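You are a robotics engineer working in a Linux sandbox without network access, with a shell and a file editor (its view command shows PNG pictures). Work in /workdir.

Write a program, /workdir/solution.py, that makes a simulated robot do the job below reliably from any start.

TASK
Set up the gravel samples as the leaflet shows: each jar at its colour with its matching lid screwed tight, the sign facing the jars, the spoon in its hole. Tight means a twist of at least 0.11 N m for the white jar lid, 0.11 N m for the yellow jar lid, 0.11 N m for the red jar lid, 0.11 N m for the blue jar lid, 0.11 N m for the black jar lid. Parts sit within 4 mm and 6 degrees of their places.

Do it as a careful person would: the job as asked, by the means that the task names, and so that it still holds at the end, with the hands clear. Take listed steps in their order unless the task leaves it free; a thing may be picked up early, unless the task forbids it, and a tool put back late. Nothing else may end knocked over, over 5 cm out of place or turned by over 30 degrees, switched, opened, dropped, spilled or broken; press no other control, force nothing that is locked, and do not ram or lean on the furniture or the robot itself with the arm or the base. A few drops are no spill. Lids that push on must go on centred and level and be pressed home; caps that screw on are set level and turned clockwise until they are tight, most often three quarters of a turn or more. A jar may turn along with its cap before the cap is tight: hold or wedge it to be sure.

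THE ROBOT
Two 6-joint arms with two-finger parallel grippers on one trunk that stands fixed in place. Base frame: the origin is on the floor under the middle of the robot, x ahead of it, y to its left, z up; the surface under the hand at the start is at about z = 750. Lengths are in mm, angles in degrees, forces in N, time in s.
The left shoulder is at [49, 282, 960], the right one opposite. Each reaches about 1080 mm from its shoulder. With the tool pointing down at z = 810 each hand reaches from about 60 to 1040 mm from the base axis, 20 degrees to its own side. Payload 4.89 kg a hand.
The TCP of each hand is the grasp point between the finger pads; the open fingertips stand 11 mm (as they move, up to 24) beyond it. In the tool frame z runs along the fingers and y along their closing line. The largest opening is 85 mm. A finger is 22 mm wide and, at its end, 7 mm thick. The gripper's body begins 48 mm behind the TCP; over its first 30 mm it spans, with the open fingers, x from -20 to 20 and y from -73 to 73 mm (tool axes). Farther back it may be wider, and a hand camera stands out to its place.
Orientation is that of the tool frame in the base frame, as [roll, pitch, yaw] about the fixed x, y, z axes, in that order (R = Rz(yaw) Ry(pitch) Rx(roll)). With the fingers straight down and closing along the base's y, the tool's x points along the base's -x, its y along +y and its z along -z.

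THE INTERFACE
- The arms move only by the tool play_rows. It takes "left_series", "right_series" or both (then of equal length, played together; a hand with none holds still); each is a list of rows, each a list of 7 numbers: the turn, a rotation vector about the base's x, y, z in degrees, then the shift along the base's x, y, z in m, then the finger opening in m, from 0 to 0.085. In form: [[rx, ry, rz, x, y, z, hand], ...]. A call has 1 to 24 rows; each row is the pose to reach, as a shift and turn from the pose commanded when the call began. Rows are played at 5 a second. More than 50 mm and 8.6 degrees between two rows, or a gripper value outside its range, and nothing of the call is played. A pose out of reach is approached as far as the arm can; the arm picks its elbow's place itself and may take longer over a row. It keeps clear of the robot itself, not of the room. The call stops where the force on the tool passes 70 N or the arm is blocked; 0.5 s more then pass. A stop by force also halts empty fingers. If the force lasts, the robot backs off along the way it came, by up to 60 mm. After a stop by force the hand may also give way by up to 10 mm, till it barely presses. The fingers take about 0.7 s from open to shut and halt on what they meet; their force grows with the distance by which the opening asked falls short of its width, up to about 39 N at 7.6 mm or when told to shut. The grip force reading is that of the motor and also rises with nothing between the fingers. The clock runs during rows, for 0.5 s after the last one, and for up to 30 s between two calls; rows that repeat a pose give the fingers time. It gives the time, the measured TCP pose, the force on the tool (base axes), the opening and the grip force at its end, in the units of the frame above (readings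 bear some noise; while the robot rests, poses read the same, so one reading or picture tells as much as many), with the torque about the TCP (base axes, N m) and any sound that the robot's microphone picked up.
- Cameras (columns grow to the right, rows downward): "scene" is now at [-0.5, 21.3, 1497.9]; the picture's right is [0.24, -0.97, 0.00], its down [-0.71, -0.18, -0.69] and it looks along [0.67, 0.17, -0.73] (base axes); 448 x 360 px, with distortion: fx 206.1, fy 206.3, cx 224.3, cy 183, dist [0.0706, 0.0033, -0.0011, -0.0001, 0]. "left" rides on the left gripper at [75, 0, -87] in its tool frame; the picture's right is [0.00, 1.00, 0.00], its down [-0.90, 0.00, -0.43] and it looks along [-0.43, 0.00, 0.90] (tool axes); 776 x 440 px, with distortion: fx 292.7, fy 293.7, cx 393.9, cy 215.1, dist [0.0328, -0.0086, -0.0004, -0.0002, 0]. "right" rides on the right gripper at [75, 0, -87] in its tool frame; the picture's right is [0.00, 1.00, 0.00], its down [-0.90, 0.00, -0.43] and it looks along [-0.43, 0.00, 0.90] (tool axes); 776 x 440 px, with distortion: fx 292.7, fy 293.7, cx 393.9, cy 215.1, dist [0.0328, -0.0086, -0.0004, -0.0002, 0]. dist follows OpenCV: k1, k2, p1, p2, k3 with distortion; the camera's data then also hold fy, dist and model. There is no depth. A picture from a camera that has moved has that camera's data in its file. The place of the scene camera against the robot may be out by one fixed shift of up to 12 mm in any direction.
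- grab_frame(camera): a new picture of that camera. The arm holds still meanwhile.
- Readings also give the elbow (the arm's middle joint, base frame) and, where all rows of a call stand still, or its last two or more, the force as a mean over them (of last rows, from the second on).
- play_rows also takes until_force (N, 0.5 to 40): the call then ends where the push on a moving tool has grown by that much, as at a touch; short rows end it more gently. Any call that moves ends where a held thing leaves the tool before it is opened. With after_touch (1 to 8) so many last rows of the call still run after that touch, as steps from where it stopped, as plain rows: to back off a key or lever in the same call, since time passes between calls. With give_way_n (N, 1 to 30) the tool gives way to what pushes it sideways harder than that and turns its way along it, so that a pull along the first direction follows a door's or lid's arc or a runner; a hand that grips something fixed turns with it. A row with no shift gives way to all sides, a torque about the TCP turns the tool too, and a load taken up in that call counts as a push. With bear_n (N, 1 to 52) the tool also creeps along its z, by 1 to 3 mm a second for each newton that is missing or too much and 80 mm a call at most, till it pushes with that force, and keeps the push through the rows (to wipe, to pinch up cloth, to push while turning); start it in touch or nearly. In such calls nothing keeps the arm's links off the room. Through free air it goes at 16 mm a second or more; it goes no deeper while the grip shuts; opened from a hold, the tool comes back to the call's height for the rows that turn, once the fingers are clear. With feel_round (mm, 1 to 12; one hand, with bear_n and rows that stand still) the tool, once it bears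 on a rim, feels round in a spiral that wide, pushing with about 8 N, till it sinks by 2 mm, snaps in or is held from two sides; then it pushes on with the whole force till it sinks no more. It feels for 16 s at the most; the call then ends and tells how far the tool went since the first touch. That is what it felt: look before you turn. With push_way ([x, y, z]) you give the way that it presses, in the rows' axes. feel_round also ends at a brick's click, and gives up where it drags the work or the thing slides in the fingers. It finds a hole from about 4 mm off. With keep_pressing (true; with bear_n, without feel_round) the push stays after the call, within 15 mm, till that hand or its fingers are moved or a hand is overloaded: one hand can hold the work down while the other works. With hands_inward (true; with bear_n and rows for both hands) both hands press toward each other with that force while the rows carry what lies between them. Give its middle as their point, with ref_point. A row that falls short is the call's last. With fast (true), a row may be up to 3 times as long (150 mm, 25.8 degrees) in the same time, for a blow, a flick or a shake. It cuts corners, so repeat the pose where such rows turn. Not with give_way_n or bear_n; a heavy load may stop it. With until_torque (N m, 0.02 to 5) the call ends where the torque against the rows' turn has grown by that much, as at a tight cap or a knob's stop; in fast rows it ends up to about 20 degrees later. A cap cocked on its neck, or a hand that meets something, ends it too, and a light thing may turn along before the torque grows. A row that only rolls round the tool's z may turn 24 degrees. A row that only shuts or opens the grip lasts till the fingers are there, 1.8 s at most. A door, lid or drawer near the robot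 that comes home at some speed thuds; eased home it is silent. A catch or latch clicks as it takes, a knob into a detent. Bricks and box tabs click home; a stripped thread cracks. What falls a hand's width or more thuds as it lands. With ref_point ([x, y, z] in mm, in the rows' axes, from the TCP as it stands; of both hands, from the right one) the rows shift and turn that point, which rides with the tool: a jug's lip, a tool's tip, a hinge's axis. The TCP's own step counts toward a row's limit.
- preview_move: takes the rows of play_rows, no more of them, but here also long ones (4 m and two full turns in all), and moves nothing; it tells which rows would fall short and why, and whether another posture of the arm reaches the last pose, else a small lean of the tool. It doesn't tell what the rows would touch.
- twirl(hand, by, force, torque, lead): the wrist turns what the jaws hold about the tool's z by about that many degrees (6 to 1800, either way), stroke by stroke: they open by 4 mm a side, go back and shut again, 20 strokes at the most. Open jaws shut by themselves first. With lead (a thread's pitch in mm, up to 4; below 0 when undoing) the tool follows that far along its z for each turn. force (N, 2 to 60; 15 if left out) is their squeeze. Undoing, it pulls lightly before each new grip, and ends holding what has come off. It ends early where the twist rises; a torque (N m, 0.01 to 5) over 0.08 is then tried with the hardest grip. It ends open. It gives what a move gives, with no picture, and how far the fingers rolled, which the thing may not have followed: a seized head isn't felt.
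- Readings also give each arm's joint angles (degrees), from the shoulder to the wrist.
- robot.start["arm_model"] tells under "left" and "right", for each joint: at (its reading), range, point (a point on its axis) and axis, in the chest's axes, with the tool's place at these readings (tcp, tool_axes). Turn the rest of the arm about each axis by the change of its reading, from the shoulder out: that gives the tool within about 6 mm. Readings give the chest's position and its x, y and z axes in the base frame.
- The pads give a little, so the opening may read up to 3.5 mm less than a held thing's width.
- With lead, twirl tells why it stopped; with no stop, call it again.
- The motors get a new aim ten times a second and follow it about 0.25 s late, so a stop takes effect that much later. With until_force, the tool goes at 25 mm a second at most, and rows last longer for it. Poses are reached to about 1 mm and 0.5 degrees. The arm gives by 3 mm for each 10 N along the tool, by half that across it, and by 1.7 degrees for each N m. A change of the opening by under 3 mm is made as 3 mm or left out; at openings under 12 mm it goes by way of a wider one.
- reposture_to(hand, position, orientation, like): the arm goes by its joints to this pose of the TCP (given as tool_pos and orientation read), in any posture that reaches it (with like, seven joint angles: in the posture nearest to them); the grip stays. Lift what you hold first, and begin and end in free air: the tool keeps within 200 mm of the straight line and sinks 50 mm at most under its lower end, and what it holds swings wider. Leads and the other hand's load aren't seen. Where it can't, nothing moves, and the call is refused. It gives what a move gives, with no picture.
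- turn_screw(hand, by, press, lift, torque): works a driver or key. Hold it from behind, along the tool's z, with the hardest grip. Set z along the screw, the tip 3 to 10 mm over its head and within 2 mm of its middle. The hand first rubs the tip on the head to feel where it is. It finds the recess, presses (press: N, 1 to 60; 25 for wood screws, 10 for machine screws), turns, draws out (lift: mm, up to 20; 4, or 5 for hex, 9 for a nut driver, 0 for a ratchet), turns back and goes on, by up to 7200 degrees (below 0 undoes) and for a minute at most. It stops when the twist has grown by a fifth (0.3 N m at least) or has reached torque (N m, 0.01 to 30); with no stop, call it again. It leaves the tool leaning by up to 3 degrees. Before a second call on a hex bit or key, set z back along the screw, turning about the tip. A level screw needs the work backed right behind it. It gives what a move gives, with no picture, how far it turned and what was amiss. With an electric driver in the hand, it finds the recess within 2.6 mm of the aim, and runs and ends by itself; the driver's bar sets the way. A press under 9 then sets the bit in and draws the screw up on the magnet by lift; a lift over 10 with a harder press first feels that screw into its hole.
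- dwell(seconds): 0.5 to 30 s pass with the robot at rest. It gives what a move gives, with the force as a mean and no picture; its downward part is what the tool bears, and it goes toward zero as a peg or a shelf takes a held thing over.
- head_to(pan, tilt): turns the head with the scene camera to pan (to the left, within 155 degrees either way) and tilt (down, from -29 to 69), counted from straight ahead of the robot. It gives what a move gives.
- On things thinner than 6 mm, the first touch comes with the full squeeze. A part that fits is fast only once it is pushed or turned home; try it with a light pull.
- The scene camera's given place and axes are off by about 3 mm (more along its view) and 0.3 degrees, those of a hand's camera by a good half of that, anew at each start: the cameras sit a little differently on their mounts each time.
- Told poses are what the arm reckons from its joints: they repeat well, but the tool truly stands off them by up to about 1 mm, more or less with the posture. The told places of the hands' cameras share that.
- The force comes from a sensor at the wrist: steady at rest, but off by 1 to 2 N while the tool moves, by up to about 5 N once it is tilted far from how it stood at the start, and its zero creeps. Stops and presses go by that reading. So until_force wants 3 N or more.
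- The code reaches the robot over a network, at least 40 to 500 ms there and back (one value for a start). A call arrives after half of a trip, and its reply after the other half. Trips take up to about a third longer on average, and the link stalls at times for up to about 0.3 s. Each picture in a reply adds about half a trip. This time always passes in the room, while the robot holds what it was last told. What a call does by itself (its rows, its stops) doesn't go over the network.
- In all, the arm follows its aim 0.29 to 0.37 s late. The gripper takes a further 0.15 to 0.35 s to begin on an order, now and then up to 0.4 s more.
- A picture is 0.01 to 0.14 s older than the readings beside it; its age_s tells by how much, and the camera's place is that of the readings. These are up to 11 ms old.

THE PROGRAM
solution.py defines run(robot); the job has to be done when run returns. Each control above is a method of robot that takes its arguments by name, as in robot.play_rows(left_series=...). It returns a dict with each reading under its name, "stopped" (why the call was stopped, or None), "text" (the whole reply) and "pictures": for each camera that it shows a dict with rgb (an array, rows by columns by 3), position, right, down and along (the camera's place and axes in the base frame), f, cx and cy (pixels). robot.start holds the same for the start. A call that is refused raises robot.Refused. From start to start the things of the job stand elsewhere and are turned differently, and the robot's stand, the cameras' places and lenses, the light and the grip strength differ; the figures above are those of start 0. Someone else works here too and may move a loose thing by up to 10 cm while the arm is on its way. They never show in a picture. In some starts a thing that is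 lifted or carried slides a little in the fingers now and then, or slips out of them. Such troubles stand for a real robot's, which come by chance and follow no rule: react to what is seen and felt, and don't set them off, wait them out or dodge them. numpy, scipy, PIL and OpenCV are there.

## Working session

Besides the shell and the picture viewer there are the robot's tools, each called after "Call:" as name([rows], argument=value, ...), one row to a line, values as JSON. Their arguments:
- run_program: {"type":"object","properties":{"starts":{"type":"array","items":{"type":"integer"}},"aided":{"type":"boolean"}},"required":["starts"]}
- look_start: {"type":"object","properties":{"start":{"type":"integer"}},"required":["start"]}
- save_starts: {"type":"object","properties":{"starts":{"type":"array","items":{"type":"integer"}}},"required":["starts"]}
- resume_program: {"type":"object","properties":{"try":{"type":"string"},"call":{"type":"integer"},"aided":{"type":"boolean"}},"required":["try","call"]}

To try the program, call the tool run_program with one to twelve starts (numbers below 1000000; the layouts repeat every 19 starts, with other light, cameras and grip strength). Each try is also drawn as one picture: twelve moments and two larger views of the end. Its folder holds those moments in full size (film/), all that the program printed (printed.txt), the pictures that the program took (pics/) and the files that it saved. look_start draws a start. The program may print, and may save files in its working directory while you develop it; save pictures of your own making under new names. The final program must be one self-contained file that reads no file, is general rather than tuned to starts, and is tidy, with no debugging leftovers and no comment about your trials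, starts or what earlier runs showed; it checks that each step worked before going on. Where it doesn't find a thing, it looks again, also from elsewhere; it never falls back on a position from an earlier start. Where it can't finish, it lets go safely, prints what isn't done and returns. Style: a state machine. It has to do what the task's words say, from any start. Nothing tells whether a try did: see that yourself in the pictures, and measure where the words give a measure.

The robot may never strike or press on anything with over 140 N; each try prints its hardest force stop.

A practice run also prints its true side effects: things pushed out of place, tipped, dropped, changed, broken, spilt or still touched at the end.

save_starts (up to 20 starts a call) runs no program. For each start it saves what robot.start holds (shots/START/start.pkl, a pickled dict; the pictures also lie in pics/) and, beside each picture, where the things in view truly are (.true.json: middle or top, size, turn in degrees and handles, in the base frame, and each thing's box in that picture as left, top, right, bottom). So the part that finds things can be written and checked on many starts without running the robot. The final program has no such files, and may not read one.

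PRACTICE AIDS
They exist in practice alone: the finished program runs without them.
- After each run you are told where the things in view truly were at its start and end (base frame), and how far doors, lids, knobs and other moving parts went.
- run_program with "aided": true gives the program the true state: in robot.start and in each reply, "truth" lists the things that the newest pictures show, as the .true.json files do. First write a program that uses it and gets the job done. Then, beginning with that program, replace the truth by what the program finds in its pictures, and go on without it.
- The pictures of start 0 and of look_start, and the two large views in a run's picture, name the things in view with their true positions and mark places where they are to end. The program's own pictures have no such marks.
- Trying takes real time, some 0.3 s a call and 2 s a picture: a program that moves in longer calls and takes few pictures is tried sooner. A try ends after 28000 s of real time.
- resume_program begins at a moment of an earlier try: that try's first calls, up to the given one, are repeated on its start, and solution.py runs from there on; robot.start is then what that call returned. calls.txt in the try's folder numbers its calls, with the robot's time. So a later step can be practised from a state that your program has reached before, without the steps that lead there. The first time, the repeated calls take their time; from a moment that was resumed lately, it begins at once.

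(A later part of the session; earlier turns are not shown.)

```bash
cd /workdir; cat dev/p7_job.py
```

```text
# ---------------------------------------------------------------- the job

CARRY_Z = WELL_Z + 88.0   # a foot at this height clears the jars and their lids
STAND_GRIP = np.array([0.0, -6.0, 3.0])  # from the middle of its top: a finger in two wells each
TIGHT_Z = WELL_Z + 59.5   # the foot of a lid that is screwed home
TIGHT_TORQUE = 0.16       # the 0.11 asked for, and a margin for the sensor
STROKE = 80.0
MOST_TRIES = 8
SPIRAL = [(0, 0), (0, 1), (0, -1), (1.3, 0), (-1.3, 0), (1, 1.8), (-1, -1.8), (-1, 1.8), (1, -1.8)]


class Job:
    """The state machine. Each state does one step, checks it and gives the next state."""

    def __init__(self, robot):
        self.robot = robot
        self.hands = {side: Hand(robot, side) for side in ("left", "right")}
        self.jars = {colour: Jar(colour) for colour in reversed(COLOURS)}
        self.sign = Sign("sign", SLOT)
        self.parts = [*self.jars.values(), *map(Lid, COLOURS), self.sign, Spoon("spoon", HOLE)]
        self.part = self.stand = self.table = None
        self.trays = {}
        self.tries = 0

    def run(self):
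        state = self.survey
        while state:
            try:
                state = state()
            except (Trouble, self.robot.Refused) as trouble:
                print(f"{state.__name__} ({self.part.name if self.part else 'stand'}): {trouble}")
                state = None if state == self.finish else self.recover

    @property
    def hand(self):
        return self.hands[self.part.side]

    @property
    def watcher(self):
        return self.hands["right" if self.part.side == "left" else "left"]

    # ------------------------------------------------------------ states: the stand

    def survey(self):
        """Find the stand, the trays, the parts and the table's front edge."""
        for side, hand in self.hands.items():
            wide = self.scout(hand)
            tray, _ = find_tray(wide, self.stand[:2] + [0, 280 * hand.sign])
            near = hand.look_at(at(tray, TRAY_Z), 340, -25 * hand.sign * self.tries)
            self.trays[side], met = find_tray(near, tray[:2])
            if met < 0.35:
                raise Trouble(f"no tray on the {side}")
            for part in self.loose(side):
                part.pose = self.spot(part, [wide, near])
            if side == "left":
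                hand.park()
        between = np.mean(list(self.trays.values()), axis=0)
        self.table, met = find_table_edge(hand.look_at(at(between, TABLE_Z) - 70 * X, 400, 90), between)
        if met < 0.5:
            raise Trouble("the table's edge doesn't show")
        hand.park()
        return self.arrange

    def arrange(self):
        """Bring the stand to where both hands can work on it, unless it is there."""
        goal = self.best_stand_frame()
        if self.stand_margin(self.stand[:2], self.stand[2]) > min(self.stand_margin(goal[:2], goal[2]) - 12, 10):
            return self.gauge
        self.count_try()
        hand, grasp = self.plan_stand_grip(goal)
        hand.travel(hand.within_reach(grasp.at_height(TRAVEL_Z + 20)), opening=80.0)
        before, self.stand = self.stand, self.find_stand(hand.look())
        if apart(before, self.stand) > 8 or abs(wrap(before[2] - self.stand[2])) > 3:
            hand.park()
            return self.arrange
        grasp = stand_pose(self.stand) @ stand_pose(before).inverse() @ grasp
        hand.move(grasp.shifted(70 * UP), grasp.shifted(26 * UP))
        if not hand.move(grasp, step=4.0, until_force=5):
            raise Trouble("the fingers didn't go into the wells")
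        if abs(hand.grip(45.0) - 56.0) > 4:
            raise Trouble("the fingers didn't get hold of it")
        way = self.plan_stand_way(hand, grasp, goal)
        hand.move(way[0], step=10.0)
        hand.move(*way[1:], step=20.0)
        hand.move(way[-1].shifted(-45 * UP), step=3.0, until_force=7)
        hand.unload()
        hand.grip(76.0)
        self.stand = goal
        self.stand = self.find_stand(hand.look_at(at(goal, STAND_Z), 300, heading(way[-1].axes)))
        hand.park()
        return self.arrange

    def gauge(self):
        """Learn how each camera sits on its hand, from looking at the stand from several sides."""
        for hand in self.hands.values():
            views = [hand.look_at(at(self.stand, STAND_Z), 240, -hand.sign * yaw, lean)
                     for yaw, lean in ((-50, 0), (40, 0), (130, 0), (60, 22))]
            frames = np.array([self.find_stand(view) for view in views])
            if apart(frames, frames[-1]).max() > 15:
                self.stand = frames[-1]
                raise Trouble("it moved while the cameras were gauged")
            hand.mount, self.stand = calibrate(views, frames)
            hand.gain = hand.gain * np.mean([white_balance(v, self.stand) for v in views], axis=0)
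            if min(fit([v], stand_shape, self.stand, [0.05] * 3, (2,))[1] for v in views) < 0.6:
                raise Trouble(f"the {hand.side} camera's views don't agree")
            hand.park()
        return self.choose

    # ------------------------------------------------------------ states: one part

    def choose(self):
        """Take up the next part in the leaflet's order."""
        self.part = next((part for part in self.parts if not part.done), None)
        if self.part is None:
            return self.inspect
        self.watch()
        return self.check if self.part.placed else self.locate

    def hunt(self):
        """Look for the part afresh, from other sides each time."""
        self.count_try()
        hand, tray = self.hand, self.trays[self.part.side]
        swing = 25 * (self.part.tries % 3)
        views = [hand.look_at(at(tray, TRAY_Z), 360, -hand.sign * (yaw - swing), lean)
                 for yaw, lean in ((20, 15), (90, 0))]
        for part in self.loose(hand.side):
            part.pose = self.spot(part, views)
        return self.locate

    def locate(self):
        """Measure the part from close by."""
        part, hand = self.part, self.hand
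        if part.pose is None:
            return self.hunt
        if isinstance(part, Flat):
            views = [hand.look_at(part.pose @ (60 * UP), 215, heading(part.pose.axes) + yaw, 38)
                     for yaw in (75, 125)]
        else:
            hand.travel(self.plan_grip().shifted(part.approach * UP), opening=part.opening)
            views = [hand.look()]
        rough = self.spot(part, views, part.pose.point)
        if rough is None:
            return self.hunt
        part.pose, met = part.refine(views, scatter(rough), part.standing_spread)
        return self.grasp if met > 0.4 else self.hunt

    def grasp(self):
        part, hand = self.part, self.hand
        grasp = self.plan_grip()
        above = grasp.shifted(part.approach * UP)
        if apart(above.point, hand.pose.point) > 20 or np.abs(above.axes - hand.pose.axes).max() > 0.1:
            hand.travel(above, opening=part.opening)
        else:
            hand.move(above)
        if not hand.move(grasp, step=5.0, until_force=5):
            raise Trouble("the fingers met something on the way down")
        nominal = grasp.inverse() @ Pose(part.pose.point, yawed(heading(grasp.axes) + 180))
        hand.settle(part.pose.point, nominal.point)
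        if isinstance(part, Round):
            pose, met = part.refine([hand.look()], [part.pose], part.standing_spread)
            if met < 0.3 or apart(pose.point, part.pose.point) > 4:
                raise Trouble("it isn't between the fingers")
        if abs(hand.grip(part.squeeze) - part.width) > 2.4:
            raise Trouble(f"the fingers shut to {hand.read('grip_width')} mm")
        part.taken_at = hand.pose
        part.in_hand = Pose((hand.pose.inverse() @ part.pose.point) * [1, 0, 1], nominal.axes)
        hand.move(hand.pose.shifted(25 * UP), step=9.0)
        return self.carry

    def carry(self):
        """Bring the held part over its place."""
        part, hand = self.part, self.hand
        goal = self.plan_put(part.in_hand).shifted((CARRY_Z - part.rest) * UP)
        hand.travel(goal, over=goal.point[2] + 50 * self.sign.placed, step=30.0)
        return self.align

    def align(self):
        """See with both cameras where the stand is and how the part sits in the fingers."""
        part, hand = self.part, self.hand
        self.check_hold()
        held = hand.pose @ part.in_hand
        own, other = hand.look(), self.watcher.look().without(hand.solids())
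        seen = self.find_stand(other.without([held @ part.solid]))
        before, self.stand = self.stand, seen
        if apart(place(before, part.seat, 0), place(seen, part.seat, 0)) > 10:
            self.count_try()
            self.watch()
            return self.carry
        bare = own.without([held @ part.solid, *self.solids(placed=True)])
        frame, met = fit([bare], stand_shape, seen, [2.0, 2.0, 0.1])
        if met > 0.45:
            other.eye = other.eye + place(frame, part.seat, 0) - place(seen, part.seat, 0)
            self.stand = frame
        views = [self.screened(view, held.point) for view in (own, other)]
        pose, met = part.refine(views, [held], part.held_spread)
        if met < 0.55:
            pose, met = part.refine(views, slips(hand.pose, part.in_hand), part.held_spread)
        change = held.inverse() @ pose
        if met > 0.35 and (part.tries or np.linalg.norm(change.point) > 1.5 or tilt(change.axes) > 3):
            part.in_hand = hand.pose.inverse() @ pose
        part.aim = place(self.stand, part.seat, part.rest)
        if isinstance(part, Lid):
            jar = self.jars[part.colour]
            pose, met = jar.refine([v.without([held @ part.solid]) for v in views],
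                                   [self.seated(jar)], [0.7, 0.7, 0, 0, 0, 0])
            if met > 0.35 and apart(pose.point, part.aim) < 2.5:
                part.aim = at(pose.point, part.rest)
        return self.insert

    def insert(self):
        """Lower the part into its place, feeling round it where it meets the rim."""
        part, hand = self.part, self.hand
        put = self.plan_put(part.in_hand)
        put = put.shifted(part.aim - put @ part.in_hand.point)
        foot, rise = part.in_hand.point, part.entry - part.rest
        if not hand.move(put.shifted((CARRY_Z - part.rest - 4) * UP), put.shifted((rise + 5) * UP),
                         step=5.0, until_force=5):
            raise Trouble("it met something above its place")
        for offset in SPIRAL[:5 + 4 * part.tries]:
            shift = yawed(self.stand[2]) @ at(offset, 0.0)
            hand.settle(part.aim + shift, foot)
            start = hand.pose
            free = hand.move(start.shifted(-(rise + 11) * UP), step=2.0, until_force=4)
            self.check_hold()
            depth = part.entry - (hand.pose @ foot)[2]
            if depth > 0.55 * rise:
                ready = isinstance(part, Lid) and np.hypot(*foot[:2]) < 1.2 and np.linalg.norm(
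                    rotvec(put.axes @ tool(self.stand[2] + 180 + STROKE / 2).T)) < 1.5
                return self.screw if ready else self.release
            hand.nudge((start.point[2] - hand.pose.point[2] + GIVE * hand.read("force")[2]) * UP)
        raise Trouble("it doesn't go in")

    def screw(self):
        """Turn the lid on, pressing the jar into its well so that it can't turn along."""
        part, hand = self.part, self.hand
        if part.in_hand is None:
            starts = [(other, Pose(at(part.aim, TIGHT_Z + 29), tool(self.stand[2] + yaw)))
                      for other in (hand, self.watcher) for yaw in (STROKE / 2, 180 + STROKE / 2)]
            hand, start = max(starts, key=lambda s: min(s[0].slack(s[1]), 15, 120 - abs(s[0].roll(s[1]) - 40)))
            part.side = hand.side
            self.watch()
            hand.travel(start.shifted(25 * UP), over=CARRY_Z + 40, opening=54.0)
            hand.settle(start.point)
            if not hand.move(hand.pose.at_height(start.point[2]), step=4.0, until_force=5):
                raise Trouble("the fingers met something beside it")
            hand.grip(part.squeeze)
        part.in_hand, part.placed = None, True
        still, shut = np.zeros(3), part.squeeze
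        turns = np.outer(np.linspace(0.25, 1, 4), STROKE * UP)
        for stroke in range(14):
            press = float(np.clip(12 + 4 * (stroke - 1) * (stroke > 3), 12, 42))
            zero = hand.read("moment")[2] if stroke else 0.0
            before = heading(hand.pose.axes)
            hand.play([(-t, still, shut) for t in turns], bear_n=press, until_torque=0.25)
            torque = hand.read("moment")[2] - zero
            if abs(hand.read("grip_width") - part.width) > 2.4 or hand.pose.point[2] < TIGHT_Z + 4:
                raise Trouble("the fingers slid off it")
            if stroke > 3 and torque > TIGHT_TORQUE:
                part.tight = True
                return self.release
            back = turns * wrap(before - heading(hand.pose.axes)) / STROKE
            lift = GIVE * max(hand.read("force")[2], 0.0) * UP
            again = lift + (TIGHT_Z + 26 - hand.pose.point[2]) * UP
            hand.play([(still, lift, shut), (still, lift, 49.0), *((t, lift, 49.0) for t in back),
                       (back[-1], again, 49.0), (back[-1], again, shut)])
        raise Trouble("it doesn't get tight")

    def release(self):
        part, hand = self.part, self.hand
        hand.unload()
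        hand.grip(part.width + 13)
        part.in_hand, part.placed = None, True
        hand.move(hand.pose.shifted(45 * UP), hand.pose.shifted(80 * UP), step=20.0)
        return self.check

    def check(self):
        """See that the part sits in its place."""
        part = self.part
        view = self.watcher.look().without(self.hand.solids())
        self.stand = self.find_stand(view)
        part.done = self.verify(part, [view])
        if not part.done:
            view = self.hand.look_at(self.seated(part) @ (40 * UP), 260, -60 * self.hand.sign, 25)
            self.stand = self.find_stand(view)
            part.done = self.verify(part, [view])
        if part.done:
            return self.choose
        self.count_try()
        return self.screw if part.placed and isinstance(part, Lid) else self.hunt

    # ------------------------------------------------------------ states: the end, and trouble

    def inspect(self):
        """Look over the whole stand once more."""
        hand = self.hands["right"]
        self.hands["left"].park()
        views = [hand.look_at(at(self.stand, STAND_Z + 45), 270, self.stand[2] + 90 + yaw, 38)
                 for yaw in (25, -15)]
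        self.stand = self.find_stand(views[0])
        for part in self.parts:
            part.done = self.verify(part, views)
        if all(part.done for part in self.parts):
            return self.finish
        self.count_try()
        hand.park()
        return self.choose

    def recover(self):
        """Get clear, and go on from what the hand still holds."""
        owner = self.part or self
        owner.tries += 1
        if owner.tries > MOST_TRIES:
            return self.finish
        if self.part is None:
            for hand in self.hands.values():
                self.let_go(hand)
                hand.park()
            return self.inspect if any(part.placed for part in self.parts) else self.survey
        self.watch()
        if self.part.in_hand is not None and self.holds():
            return self.carry
        self.part.in_hand = None
        self.let_go(self.hand)
        return self.check if self.part.placed else self.hunt

    def finish(self):
        left = [part.name for part in self.parts if not part.done]
        print("Not done: " + ", ".join(left) if left else "All parts are in place.")
        for hand in self.hands.values():
            self.let_go(hand)
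            hand.park()

    # ------------------------------------------------------------ helpers: handling

    def count_try(self):
        owner = self.part or self
        owner.tries += 1
        if owner.tries > MOST_TRIES:
            raise Trouble("too many tries")

    def holds(self):
        return self.hand.read("grip_width") > (self.part.width + self.part.squeeze) / 2

    def check_hold(self):
        if not self.holds():
            raise Trouble("it slipped out of the fingers")

    def let_go(self, hand):
        """Set down what the hand holds, open it a little and rise."""
        if hand.read("grip_width") > hand.opening + 1.5:
            if self.part and self.part.in_hand:
                back = self.part.taken_at
                hand.travel(back.shifted(25 * UP), over=back.point[2] + 140, step=30.0)
                hand.move(back.shifted(-8 * UP), step=3.0, until_force=5)
                self.part.in_hand = None
            elif not self.part:
                hand.move(hand.pose.at_height(STAND_Z - 10), step=3.0, until_force=7)
            hand.unload()
            hand.grip(min(hand.read("grip_width") + 14, 85.0))
        hand.move(hand.pose.at_height(max(hand.pose.point[2] + 1, TRAVEL_Z)), step=25.0)

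    def watch(self):
        """Put the free hand where its camera has the part's place in view, out of the other's way."""
        part, watcher = self.part, self.watcher
        yaw = watcher.sign * np.clip(watcher.sign * (self.stand[2] + 90) - 12, -60, 0)
        pose = watcher.vantage(place(self.stand, part.seat, STAND_Z + 40), 365 + 15 * part.tries, yaw, 40)
        if np.linalg.norm(pose.point - watcher.pose.point) > 12:
            if apart(pose.point, self.hand.pose.point) < 150 and part.in_hand is None:
                self.hand.park()
            watcher.travel(pose, opening=85.0)

    # ------------------------------------------------------------ helpers: seeing

    def loose(self, side):
        return [part for part in self.parts if part.side == side and not part.placed]

    def seated(self, part):
        z = TIGHT_Z if isinstance(part, Lid) else part.rest
        return Pose(place(self.stand, part.seat, z), yawed(self.stand[2]))

    def solids(self, placed):
        """The other parts' shapes: those on the stand, or those that aren't."""
        return [(self.seated(part) if placed else part.pose) @ part.solid for part in self.parts
                if part.placed == placed and (placed or part is not self.part and part.pose)]

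    def screened(self, view, point):
        """The view without the parts on the stand that are nearer to it than the point."""
        return view.without([solid for solid in self.solids(placed=True)
                             if apart(solid.mean(0), point) > 30 and np.ptp(solid, axis=0).max() < 110
                             and apart(solid.mean(0), view.eye) < apart(point, view.eye)])

    def scout(self, hand):
        """A wide view that shows the stand; the camera's colours are balanced on its wood."""
        for ahead, aside, yaw in ((500, 190, 0), (420, 260, -15), (560, 120, -30), (380, 100, 15)):
            point = hand.base + [ahead + 15 * self.tries, -hand.sign * aside, 0]
            hand.travel(Pose(at(point, TABLE_Z + 380), tool(hand.sign * yaw, 20)), opening=85.0)
            view = hand.look()
            rough, score = search_stand(view, [view.eye[0] + 340, 0], [400, 500])
            frame, met = fit_stand(view, rough)
            if score > 0.6 and met > 0.5:
                gain = white_balance(view, frame)
                self.stand, hand.gain, view.rgb = frame, hand.gain * gain, view.rgb * np.float32(gain)
                return view
        raise Trouble("it is nowhere to be seen")

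    def find_stand(self, view):
        """The stand's frame in this view, even if it has been moved."""
        load = [stand_pose(self.stand).inverse() @ solid for solid in self.solids(placed=True)]

        def fitted(guess):
            return fit_stand(view.without([stand_pose(guess) @ solid for solid in load]), guess)

        frame, met = fitted(self.stand)
        if met < 0.6:
            frame, met = max((frame, met), fitted(search_stand(view, self.stand[:2], 300)[0]),
                             key=lambda found: found[1])
        if met < 0.45:
            raise Trouble("the stand doesn't show")
        return frame

    def spot(self, part, views, near=None):
        """The rough pose of a standing part, close to a point or else anywhere about its tray."""
        tray = self.trays[part.side]
        area = grid(tray[:2], 250.0, 2.5) if near is None else grid(near[:2], 60.0, 2.0)
        score = cv2.blur(np.mean([part.search(view, area, tray[2]) for view in views], axis=0), (3, 3))
        if near is None:
            score -= 0.25 * (outside(tray, TRAY_HALF, area) > -15)
            score[(outside(self.stand, STAND_HALF, area) < 12) | (local(tray, area)[..., 1] > 135)] = 0
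        else:
            score[apart(area, near) > 20] = 0
        xy = area.reshape(-1, 2)[score.argmax()]
        if score.max() < 0.22:
            return None
        return Pose(at(xy, TRAY_Z if outside(tray, TRAY_HALF, xy) < 0 else TABLE_Z), yawed(tray[2]))

    def verify(self, part, views):
        """Whether the views show the part home in its place; notes where it is if it is near it."""
        home = self.seated(part)
        views = [self.screened(view, home.point) for view in views]
        pose, met = part.refine(views, [home, home.shifted(5 * UP)], part.seated_spread)
        part.pose, part.placed = pose, met > 0.3
        if isinstance(part, Lid) and not part.tight:
            return False
        return part.placed and abs(pose.point[2] - home.point[2]) < 3

    # ------------------------------------------------------------ helpers: planning

    def obstacles(self):
        """Points on all that a hand has to miss."""
        rim = lattice(np.linspace(-1, 1, 15), [-1, 1], [0])[:, :2]
        rim = np.vstack([rim, rim[:, ::-1]])
        rims = [place(tray, TRAY_HALF * rim, RIM_Z) for tray in self.trays.values()]
        return np.vstack([*self.solids(True), *self.solids(False), *rims,
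                          place(self.stand, STAND_HALF * rim, STAND_Z)])

    def plan_put(self, in_hand):
        """The tool's pose with the part in its place, the fingers clear of its neighbours."""
        part, hand = self.part, self.hand
        seat = place(self.stand, part.seat, part.rest)
        poses = [Pose(seat, yawed(self.stand[2] + yaw)) @ in_hand.inverse() for yaw in part.put_yaws]
        return max(poses, key=lambda pose: min(self.room(pose), 15, 165 - abs(hand.roll(pose))))

    def room(self, pose):
        """The arm's slack with the part carried above that pose."""
        return self.hand.slack(pose.at_height(CARRY_Z + self.part.grip_height))

    def plan_grip(self):
        """The most upright grip that reaches the part and its place and misses all else."""
        part, hand, points = self.part, self.hand, self.obstacles()
        options = []
        for lean, along in part.holds:
            in_hand = part.nominal_hold(lean, along)
            later = self.room(self.plan_put(in_hand))
            for rank, yaw in enumerate(part.grip_yaws):
                pose = Pose(part.pose.point, yawed(heading(part.pose.axes) + yaw)) @ in_hand.inverse()
                margin = min(later, self.room(pose), 165 - abs(hand.roll(pose)),
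                             4 * clearance(pose, part.opening, points), 15)
                options.append((margin - 0.1 * (lean + along) - 0.15 * rank, pose))
        return max(options, key=lambda option: option[0])[1]

    def stand_margin(self, xy, yaw):
        """The least margin of the stand at these places: to reach, edges and other things."""
        xy, axes = np.asarray(xy)[..., None, :], yawed(yaw)[:2, :2]
        wells, rim = xy + np.array(list(WELLS.values())) @ axes.T, xy + STAND_BORDER @ axes.T
        left, right = self.hands.values()

        def slack(hand, seats, kind, swing, lean):
            return hand.slack(Pose(at(seats, CARRY_Z + kind.grip_height), tool(yaw + swing, lean)))

        margins = [np.maximum(slack(right, wells, Lid, 0, 0), slack(left, wells, Lid, 0, 0)),
                   slack(right, wells, Lid, 140, 20), slack(left, wells, Jar, 30, 24),
                   np.maximum(*(slack(right, xy + axes @ HOLE, Spoon, 180, lean) for lean in (0, 30))),
                   2 * local(self.table, rim)[..., 0] + 30]
        margins += [3 * outside(tray, TRAY_HALF, rim) - 9 for tray in self.trays.values()]
        margins += [3 * (apart(rim, part.pose.point) - 25) for part in self.parts if part.pose]
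        if self.sign.pose:
            sign = np.array([*self.sign.pose.point[:2], heading(self.sign.pose.axes)])
            margins.append(outside(sign, [80, 0], wells) - 70)
        facing = 3 * (68 - abs(wrap(yaw + 90)))
        return np.minimum(np.min([m.min(-1) for m in margins], axis=0), facing)

    def best_stand_frame(self):
        area = grid(np.mean(list(self.trays.values()), axis=0)[:2], [150, 90], 3.0).reshape(-1, 2)
        options = []
        for yaw in range(-150, -29, 3):
            score = (np.minimum(self.stand_margin(area, yaw), 36) - 0.05 * apart(area, self.hands["right"].base)
                     - 0.4 * abs(yaw + 90))
            options.append((score.max(), np.array([*area[score.argmax()], yaw])))
        return max(options, key=lambda option: option[0])[1]

    def plan_stand_grip(self, goal):
        point = stand_pose(self.stand) @ STAND_GRIP
        points = np.vstack(self.solids(False))
        options = []
        for hand in self.hands.values():
            for yaw in (self.stand[2] - 90, self.stand[2] + 90):
                for lean in (0, 4, 8, 12, 16):
                    pose = Pose(point, tool(yaw, lean))
                    end = stand_pose(goal) @ stand_pose(self.stand).inverse() @ pose
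                    margin = min(hand.slack(pose.shifted(70 * UP)), hand.slack(end), 20,
                                 2 * clearance(pose, 80, points), *(4 * (172 - abs(hand.roll(p))) for p in (pose, end)))
                    options.append((margin - 0.3 * lean - 0.005 * abs(hand.roll(end) - hand.roll(pose)), hand, pose))
        return max(options, key=lambda option: option[0])[1:]

    def plan_stand_way(self, hand, grasp, goal):
        """Tool poses that lift the stand, turn it where there is room and bring it over its goal."""
        in_hand = grasp.inverse() @ stand_pose(self.stand)
        start, end = (pose.shifted(30 * UP) for pose in (grasp, stand_pose(goal) @ in_hand.inverse()))
        tall = np.vstack([solid for solid in self.solids(False) if solid[:, 2].max() > STAND_Z])
        options = []
        for xy in grid(goal[:2] + [25, 0], [25, 75], 25.0).reshape(-1, 2):
            way = [start, *(Pose(at(xy, start.point[2]), p.axes) for p in (start, end)), end]
            poses = [p @ in_hand for a, b in zip(way, way[1:]) for p in hand.between(a, b, 20)]
            gaps = [outside(np.array([*p.point[:2], heading(p.axes)]), STAND_HALF, tall).min() for p in poses]
            cost = np.sum(np.minimum(np.subtract(gaps, 25), 0) ** 2)
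            options.append((cost + apart(xy, start.point) + 1.1 * apart(xy, end.point), way))
        return min(options, key=lambda option: option[0])[1]


def run(robot):
    Job(robot).run()
```

```bash
cd /workdir; cat dev/p1_core.py dev/p2_view.py dev/p3_stand.py
```

```text
"""Set up the gravel sample stand: jars, lids, sign and spoon, in the leaflet's order.

Lengths are in mm, angles in degrees, forces in N and torques in N m, all in the base frame.
"""
import copy

import cv2
import numpy as np
from scipy.optimize import least_squares
from scipy.spatial.transform import Rotation

COLOURS = ("white", "yellow", "red", "blue", "black")
TABLE_Z = 750.0
TRAY_HALF, TRAY_Z, RIM_Z = 110.0, TABLE_Z + 4.0, TABLE_Z + 12.0

# The stand's x runs from the white well to the black one, its y from the marks to the slot.
STAND_HALF = np.array([125.0, 44.0])
STAND_Z, WELL_Z = TABLE_Z + 28.0, TABLE_Z + 8.0
WELLS = {colour: np.array([48.0 * (i - 2), -6.0]) for i, colour in enumerate(COLOURS)}
WELL_R = 20.0
MARK_Y, MARK_HALF = -36.0, np.array([17.0, 6.0])
SLOT, SLOT_HALF = np.array([0.0, 32.0]), np.array([81.5, 2.3])
HOLE, HOLE_R = np.array([108.0, 32.0]), 6.75

TRAVEL_Z = TABLE_Z + 168.0  # an empty hand clears the sign from this height on
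GIVE = 0.33  # mm that the arm gives along the tool for each newton

X, Y, UP = np.eye(3)
CAMERA = np.array([75.0, 0.0, -87.0])
SQUARE = np.array([[-1, -1], [1, -1], [1, 1], [-1, 1]])


# ---------------------------------------------------------------- geometry

def turn(vector):
    return Rotation.from_rotvec(vector, degrees=True).as_matrix()


def yawed(angle):
    return turn([0.0, 0.0, angle])


def wrap(angle):
    return (angle + 180.0) % 360.0 - 180.0


def unit(v):
    return v / np.maximum(np.linalg.norm(v, axis=-1, keepdims=True), 1e-9)


def at(xy, z):
    """Points with the x and y of xy, at height z."""
    xy = np.asarray(xy, float)
    return np.stack(np.broadcast_arrays(xy[..., 0], xy[..., 1], z), -1)


def apart(a, b):
    """Level distance between points."""
    return np.linalg.norm(np.asarray(a)[..., :2] - np.asarray(b)[..., :2], axis=-1)


def place(frame, xy, z):
    """Base points of what lies at xy in a level frame (x, y, yaw)."""
    return at(np.asarray(xy)[..., :2] @ yawed(frame[2])[:2, :2].T + frame[:2], z)


def local(frame, points):
    return (np.asarray(points)[..., :2] - frame[:2]) @ yawed(frame[2])[:2, :2]


def outside(frame, half, points):
    """Level distance of points from a rectangle; negative within it."""
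    d = np.abs(local(frame, points)) - half
    return np.linalg.norm(np.maximum(d, 0), axis=-1) + np.minimum(d.max(-1), 0)


def grid(centre, half, step):
    half = np.broadcast_to(half, 2)
    axes = [c + np.arange(-h, h + step / 2, step) for c, h in zip(centre, half)]
    return np.stack(np.meshgrid(*axes, indexing="ij"), -1)


def tool(yaw, lean=0.0):
    """Fingers down with the camera looking along yaw, then leant that way about the closing line."""
    return yawed(yaw) @ turn([0.0, -lean, 0.0]) @ np.diag([-1.0, 1.0, -1.0])


def heading(axes):
    """The yaw of a tool or of a part, told by its y."""
    return np.degrees(np.arctan2(-axes[0, 1], axes[1, 1]))


def rotvec(axes):
    return Rotation.from_matrix(axes).as_rotvec(degrees=True)


def tilt(axes):
    return np.degrees(np.arccos(np.clip(axes[2, 2], -1, 1)))


def lattice(xs, ys, zs):
    return np.stack(np.meshgrid(xs, ys, zs), -1).reshape(-1, 3).astype(float)


def rings(radius, heights, count=12):
    angles = np.linspace(0, 2 * np.pi, count, endpoint=False)
    return np.vstack([at(radius * np.column_stack([np.cos(angles), np.sin(angles)]), z)
                      for z in heights])


class Pose:
    """A place and three axes; a @ b is the pose or the points b, given in a, in a's parent."""

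    def __init__(self, point, axes=np.eye(3)):
        self.point, self.axes = np.array(point, float), np.array(axes, float)

    def __matmul__(self, other):
        if isinstance(other, Pose):
            return Pose(self @ other.point, self.axes @ other.axes)
        return np.asarray(other) @ self.axes.T + self.point

    def inverse(self):
        return Pose(-self.point @ self.axes, self.axes.T)

    def shifted(self, by):
        return Pose(self.point + by, self.axes)

    def at_height(self, z):
        return Pose(at(self.point, z), self.axes)


def gripper_boxes(opening):
    """The hand as boxes in the tool frame: pads, links, knuckles, and last the body and camera."""
    y = opening / 2
    tip = np.sqrt(57.0 ** 2 - (y - 5.0) ** 2) - 32.3  # the fingers swing on 57 mm links
    finger = np.array([[[-11, 11], [y, y + 12], [tip - 38, tip]],
                       [[-16, 16], [y, y + 29], [-45, tip - 37]]])
    knuckle = 58 + 0.36 * y
    return np.vstack([finger, np.sort(finger * [[1], [-1], [1]]),
                      [[[-21, 21], [-knuckle, knuckle], [-83, -45]],
                       [[-50, 95], [-40, 40], [-240, -83]]]])


def clearance(pose, opening, points):
    """How far the hand in that pose stays from the points."""
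    boxes = gripper_boxes(opening)
    p = (pose.inverse() @ points)[:, None]
    d = np.maximum(boxes[..., 0] - p, p - boxes[..., 1])
    return np.min(np.linalg.norm(np.maximum(d, 0), axis=-1) + np.minimum(d.max(-1), 0), initial=99)


# ---------------------------------------------------------------- pictures

class View:
    """A hand camera's picture, with its mount error and colour cast taken out."""

    def __init__(self, picture, mount, gain):
        self.picture = picture
        self.told = np.array([picture["right"], picture["down"], picture["along"]], float).T
        self.remount(mount)
        rgb = np.asarray(picture["rgb"], np.float32)
        self.rgb = cv2.GaussianBlur(rgb, (0, 0), 0.7) * np.float32(gain)
        self.clear = np.pad(np.ones(np.subtract(rgb.shape[:2], 6), np.float32), 3)

    def remount(self, mount):
        self.eye = np.asarray(self.picture["position"]) + self.told @ mount[:3]
        self.axes = self.told @ turn(mount[3:])

    def project(self, points):
        p = self.picture
        points = (points - self.eye) @ self.axes
        depth = np.maximum(points[..., 2], 1.0)
        x, y = points[..., 0] / depth, points[..., 1] / depth
        k1, k2, p1, p2, k3 = p.get("dist", np.zeros(5))
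        r2 = np.minimum(x * x + y * y, 3.0)
        k = 1 + r2 * (k1 + r2 * (k2 + r2 * k3)) + np.clip(2 * (p1 * y + p2 * x), -0.1, 0.1)
        return np.stack([p["f"] * (x * k + p2 * r2) + p["cx"],
                         p.get("fy", p["f"]) * (y * k + p1 * r2) + p["cy"]], -1)

    def without(self, solids):
        """The same view, blind where it shows these convex solids."""
        view = copy.copy(self)
        view.clear = self.clear.copy()
        for points in solids:
            if ((points - self.eye) @ self.axes[:, 2]).min() > 5:
                cv2.fillConvexPoly(view.clear, cv2.convexHull(np.int32(self.project(points) + 0.5)), 0)
        return view

    def sees(self, points):
        ahead = (points - self.eye) @ self.axes[:, 2] > 5
        return ahead & (pick(self.clear, self.project(points)) > 0.99)

    def colours(self, points):
        return pick(self.rgb, self.project(points))


def pick(image, pixels):
    """Interpolated values of an image at pixel places of any shape."""
    count, width = pixels.size // 2, 512
    rows = np.zeros((count // width + 1, width, 2), np.float32)
    rows.reshape(-1, 2)[:count] = np.clip(pixels.reshape(-1, 2), -9, 9999)
    values = cv2.remap(image, rows, None, cv2.INTER_LINEAR)
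    return values.reshape(-1, *image.shape[2:])[:count].reshape(pixels.shape[:-1] + image.shape[2:])


# An outline is an array of rows: a point, the edge's direction there, and whether it shows.

def edge(a, b, count, shows=True):
    points = np.linspace(a, b, 2 * count + 1)[1::2]
    return np.column_stack([points, np.tile(unit(b - a), (count, 1)), np.full(count, shows)])


def arc(centre, u, v, radius, angles, shows=True):
    c, s = np.cos(np.radians(angles))[:, None], np.sin(np.radians(angles))[:, None]
    return np.column_stack([centre + radius * (c * u + s * v), c * v - s * u,
                            np.broadcast_to(shows, len(angles))])


def drum(eye, radius, low, high):
    """The near arcs and the two flanks of a cylinder about z, between two heights."""
    u = unit(at(eye, 0.0))
    v = np.array([-u[1], u[0], 0.0])
    graze = np.arccos(radius / max(np.hypot(*eye[:2]), 1.01 * radius))
    angles = np.degrees(graze) * np.linspace(-0.9, 0.9, 13)
    arcs = [arc(z * UP, u, v, radius, angles, graze > 0.7) for z in (low, high)]
    sides = [radius * (np.cos(graze) * u + side * np.sin(graze) * v) for side in (-1, 1)]
    flanks = [edge(at(s, low), at(s, high), int((high - low) / 3), graze > 0.7) for s in sides]
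    return np.vstack(arcs), np.vstack(flanks)


def posed(pose, outline):
    return np.column_stack([pose @ outline[:, :3], outline[:, 3:6] @ pose.axes.T, outline[:, 6]])


def find_edges(view, outline, reach):
    """The strongest edge within reach pixels of each point: its pixel, normal and weight."""
    pixels = view.project(outline[:, :3])
    along = unit(view.project(outline[:, :3] + 0.5 * outline[:, 3:6]) - pixels)
    normal = along[:, ::-1] * [1, -1]
    steps = np.arange(-reach - 1.5, reach + 1.6, 0.5)
    line = pixels[:, None] + steps[:, None] * normal[:, None]
    profile = sum(pick(view.rgb, line + k * along[:, None]) for k in (-1.5, 0, 1.5)) / 3
    slope = np.linalg.norm(profile[:, 4:] - profile[:, :-4], axis=-1)
    steps, rows = steps[2:-2], np.arange(len(pixels))
    best = (slope * np.exp(-0.4 * (steps / reach) ** 2))[:, 1:-1].argmax(1) + 1
    best = np.clip(best + slope[rows[:, None], best[:, None] + [-1, 0, 1]].argmax(1) - 1,
                   1, len(steps) - 2)
    a, b, c = (slope[rows, best + k] for k in (-1, 0, 1))
    offset = steps[best] + np.clip(0.25 * (c - a) / np.maximum(2 * b - a - c, 1e-6), -0.5, 0.5)
    seen = (outline[:, 6] > 0) & (pick(view.clear, line).min(1) > 0.99)
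    weight = seen * (b >= np.maximum(a, c)) * np.clip((b - 2.0) / 10.0, 0, 1)
    return pixels + offset[:, None] * normal, normal, weight, seen


def misfit(view, outline, edges):
    pixels, normal, weight, _ = edges
    return ((view.project(outline[:, :3]) - pixels) * normal).sum(1) * weight


def soften(error, scale=0.6):
    """Pixel errors as residuals in which strays count for little."""
    return np.sign(error) * np.sqrt(np.log1p((error / scale) ** 2))


def fit(views, shape, guess, spread, reaches=(5, 3, 2)):
    """Fit shape(q, eye) to the views' edges. Gives q and the share of its outline that is met."""
    guess = q = np.array(guess, float)
    for reach in reaches:
        found = [find_edges(view, shape(q, view.eye), reach) for view in views]

        def residuals(q):
            errors = [soften(misfit(v, shape(q, v.eye), e)) for v, e in zip(views, found)]
            return np.concatenate(errors + [(q - guess) / spread])

        q = least_squares(residuals, q, x_scale=spread, max_nfev=12).x
    met = seen = 0
    for view in views:
        outline = shape(q, view.eye)
        edges = find_edges(view, outline, 3)
        met += np.sum((np.abs(misfit(view, outline, edges)) < edges[2]) & (edges[2] > 0.1))
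        seen += edges[3].sum()
    return q, met / max(seen, 20)


# ---------------------------------------------------------------- seeing the stand

WOOD = np.array([175.0, 138.0, 90.0])
MARKS = np.array([[226, 224, 220], [215, 182, 55], [170, 63, 53], [62, 112, 197], [55, 55, 56]], float)


def stand_markings():
    parts = [arc(at(HOLE, 0.0), X, Y, HOLE_R, np.arange(0, 360, 30))]
    for well in WELLS.values():
        parts.append(arc(at(well, 0.0), X, Y, WELL_R, np.arange(0, 360, 20)))
        mark = at([well[0], MARK_Y] + MARK_HALF * SQUARE, 0.0)
        parts += [edge(mark[i - 1], mark[i], 4 if i % 2 else 2) for i in range(4)]
    return np.vstack(parts)


STAND_MARKINGS = stand_markings()
STAND_RIM = np.vstack([edge(*at(STAND_HALF * SQUARE[[i - 1, i]], 0.0), 12 if i % 2 else 7)
                       for i in range(4)])
STAND_BORDER = np.vstack([STAND_RIM[:, :2], STAND_HALF * SQUARE])


def stand_pose(frame):
    return Pose(at(frame, STAND_Z), yawed(frame[2]))


def stand_shape(frame, eye):
    """The wells and marks on the stand's top, and its outer edges against the table."""
    pose = stand_pose(frame)
    rim = posed(pose, STAND_RIM)
    rim[np.cross(rim[:, 3:6], eye - rim[:, :3])[:, 2] < 0, 2] = TABLE_Z
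    rim[:, 6] = np.abs(np.cross(rim[:, 3:6], eye - rim[:, :3])[:, 2] + 40) > 40
    return np.vstack([posed(pose, STAND_MARKINGS), rim])


def stand_pattern(xy):
    """The colours of the stand's top at places in its own frame."""
    image = np.tile(WOOD, xy.shape[:-1] + (1,))
    image[(np.abs(xy - SLOT) < SLOT_HALF).all(-1) | (apart(xy, HOLE) < HOLE_R)] *= 0.3
    for well, mark in zip(WELLS.values(), MARKS):
        image[apart(xy, well) < WELL_R] *= 0.5
        image[(np.abs(xy - [well[0], MARK_Y]) < MARK_HALF).all(-1)] = mark
    return np.float32(image)


def search_stand(view, centre, half, step=4.0):
    """The stand's rough frame in an area, by its pattern at every turn."""
    area = grid(centre, half, step)
    top = view.colours(at(area, STAND_Z)) * view.sees(at(area, STAND_Z))[..., None]
    top += np.float32(np.indices(area.shape[:2]).sum(0) % 2 * 16)[..., None]  # no flat patches
    patch = grid([0, 0], 132.0, step)
    best = (-1.0, None)
    for yaw in range(-180, 180, 5):
        xy = local(np.array([0.0, 0.0, yaw]), patch)
        mask = np.uint8((np.abs(xy) < STAND_HALF - 1).all(-1))
        pattern = cv2.GaussianBlur(stand_pattern(xy), (0, 0), 0.7)
        score = np.nan_to_num(cv2.matchTemplate(top, pattern, cv2.TM_CCOEFF_NORMED, mask=mask))
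        i, j = np.add(np.unravel_index(score.argmax(), score.shape), len(patch) // 2)
        if score.max() > best[0]:
            best = (score.max(), np.array([*area[i, j], yaw]))
    return best[1], best[0]


def fit_stand(view, guess):
    return fit([view], stand_shape, guess, [10.0, 10.0, 5.0], (6, 3, 2))


def calibrate(views, frames):
    """The camera's mount error that makes several views of the standing stand agree."""
    spread = np.array([2.0, 2.0, 3.0, 0.25, 0.25, 0.25])
    play = np.array([0.2, 0.2, 0.2, 0.03, 0.03, 0.03])
    found = [find_edges(v, stand_shape(f, v.eye), 4) for v, f in zip(views, frames)]

    def residuals(q):
        errors = [q[:6] / spread]
        for view, edges, own in zip(views, found, q[9:].reshape(-1, 6)):
            view.remount(q[:6] + own)
            errors += [soften(misfit(view, stand_shape(q[6:9], view.eye), edges)), own / play]
        return np.concatenate(errors)

    q = np.concatenate([np.zeros(6), frames[-1], np.zeros(6 * len(views))])
    q = least_squares(residuals, q, x_scale="jac", max_nfev=20).x
    found = [find_edges(v, stand_shape(q[6:9], v.eye), 2) for v in views]
    q = least_squares(residuals, q, x_scale="jac", max_nfev=8).x
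    for view in views:
        view.remount(q[:6])
    return q[:6], q[6:9]


def white_balance(view, frame):
    """The gain that gives the stand's wood its known colour."""
    xy = grid([0, 0], STAND_HALF - 4, 3.0)
    points = place(frame, xy[(stand_pattern(xy) == WOOD).all(-1)], STAND_Z)
    return WOOD / np.median(view.colours(points[view.sees(points)]), axis=0)
```

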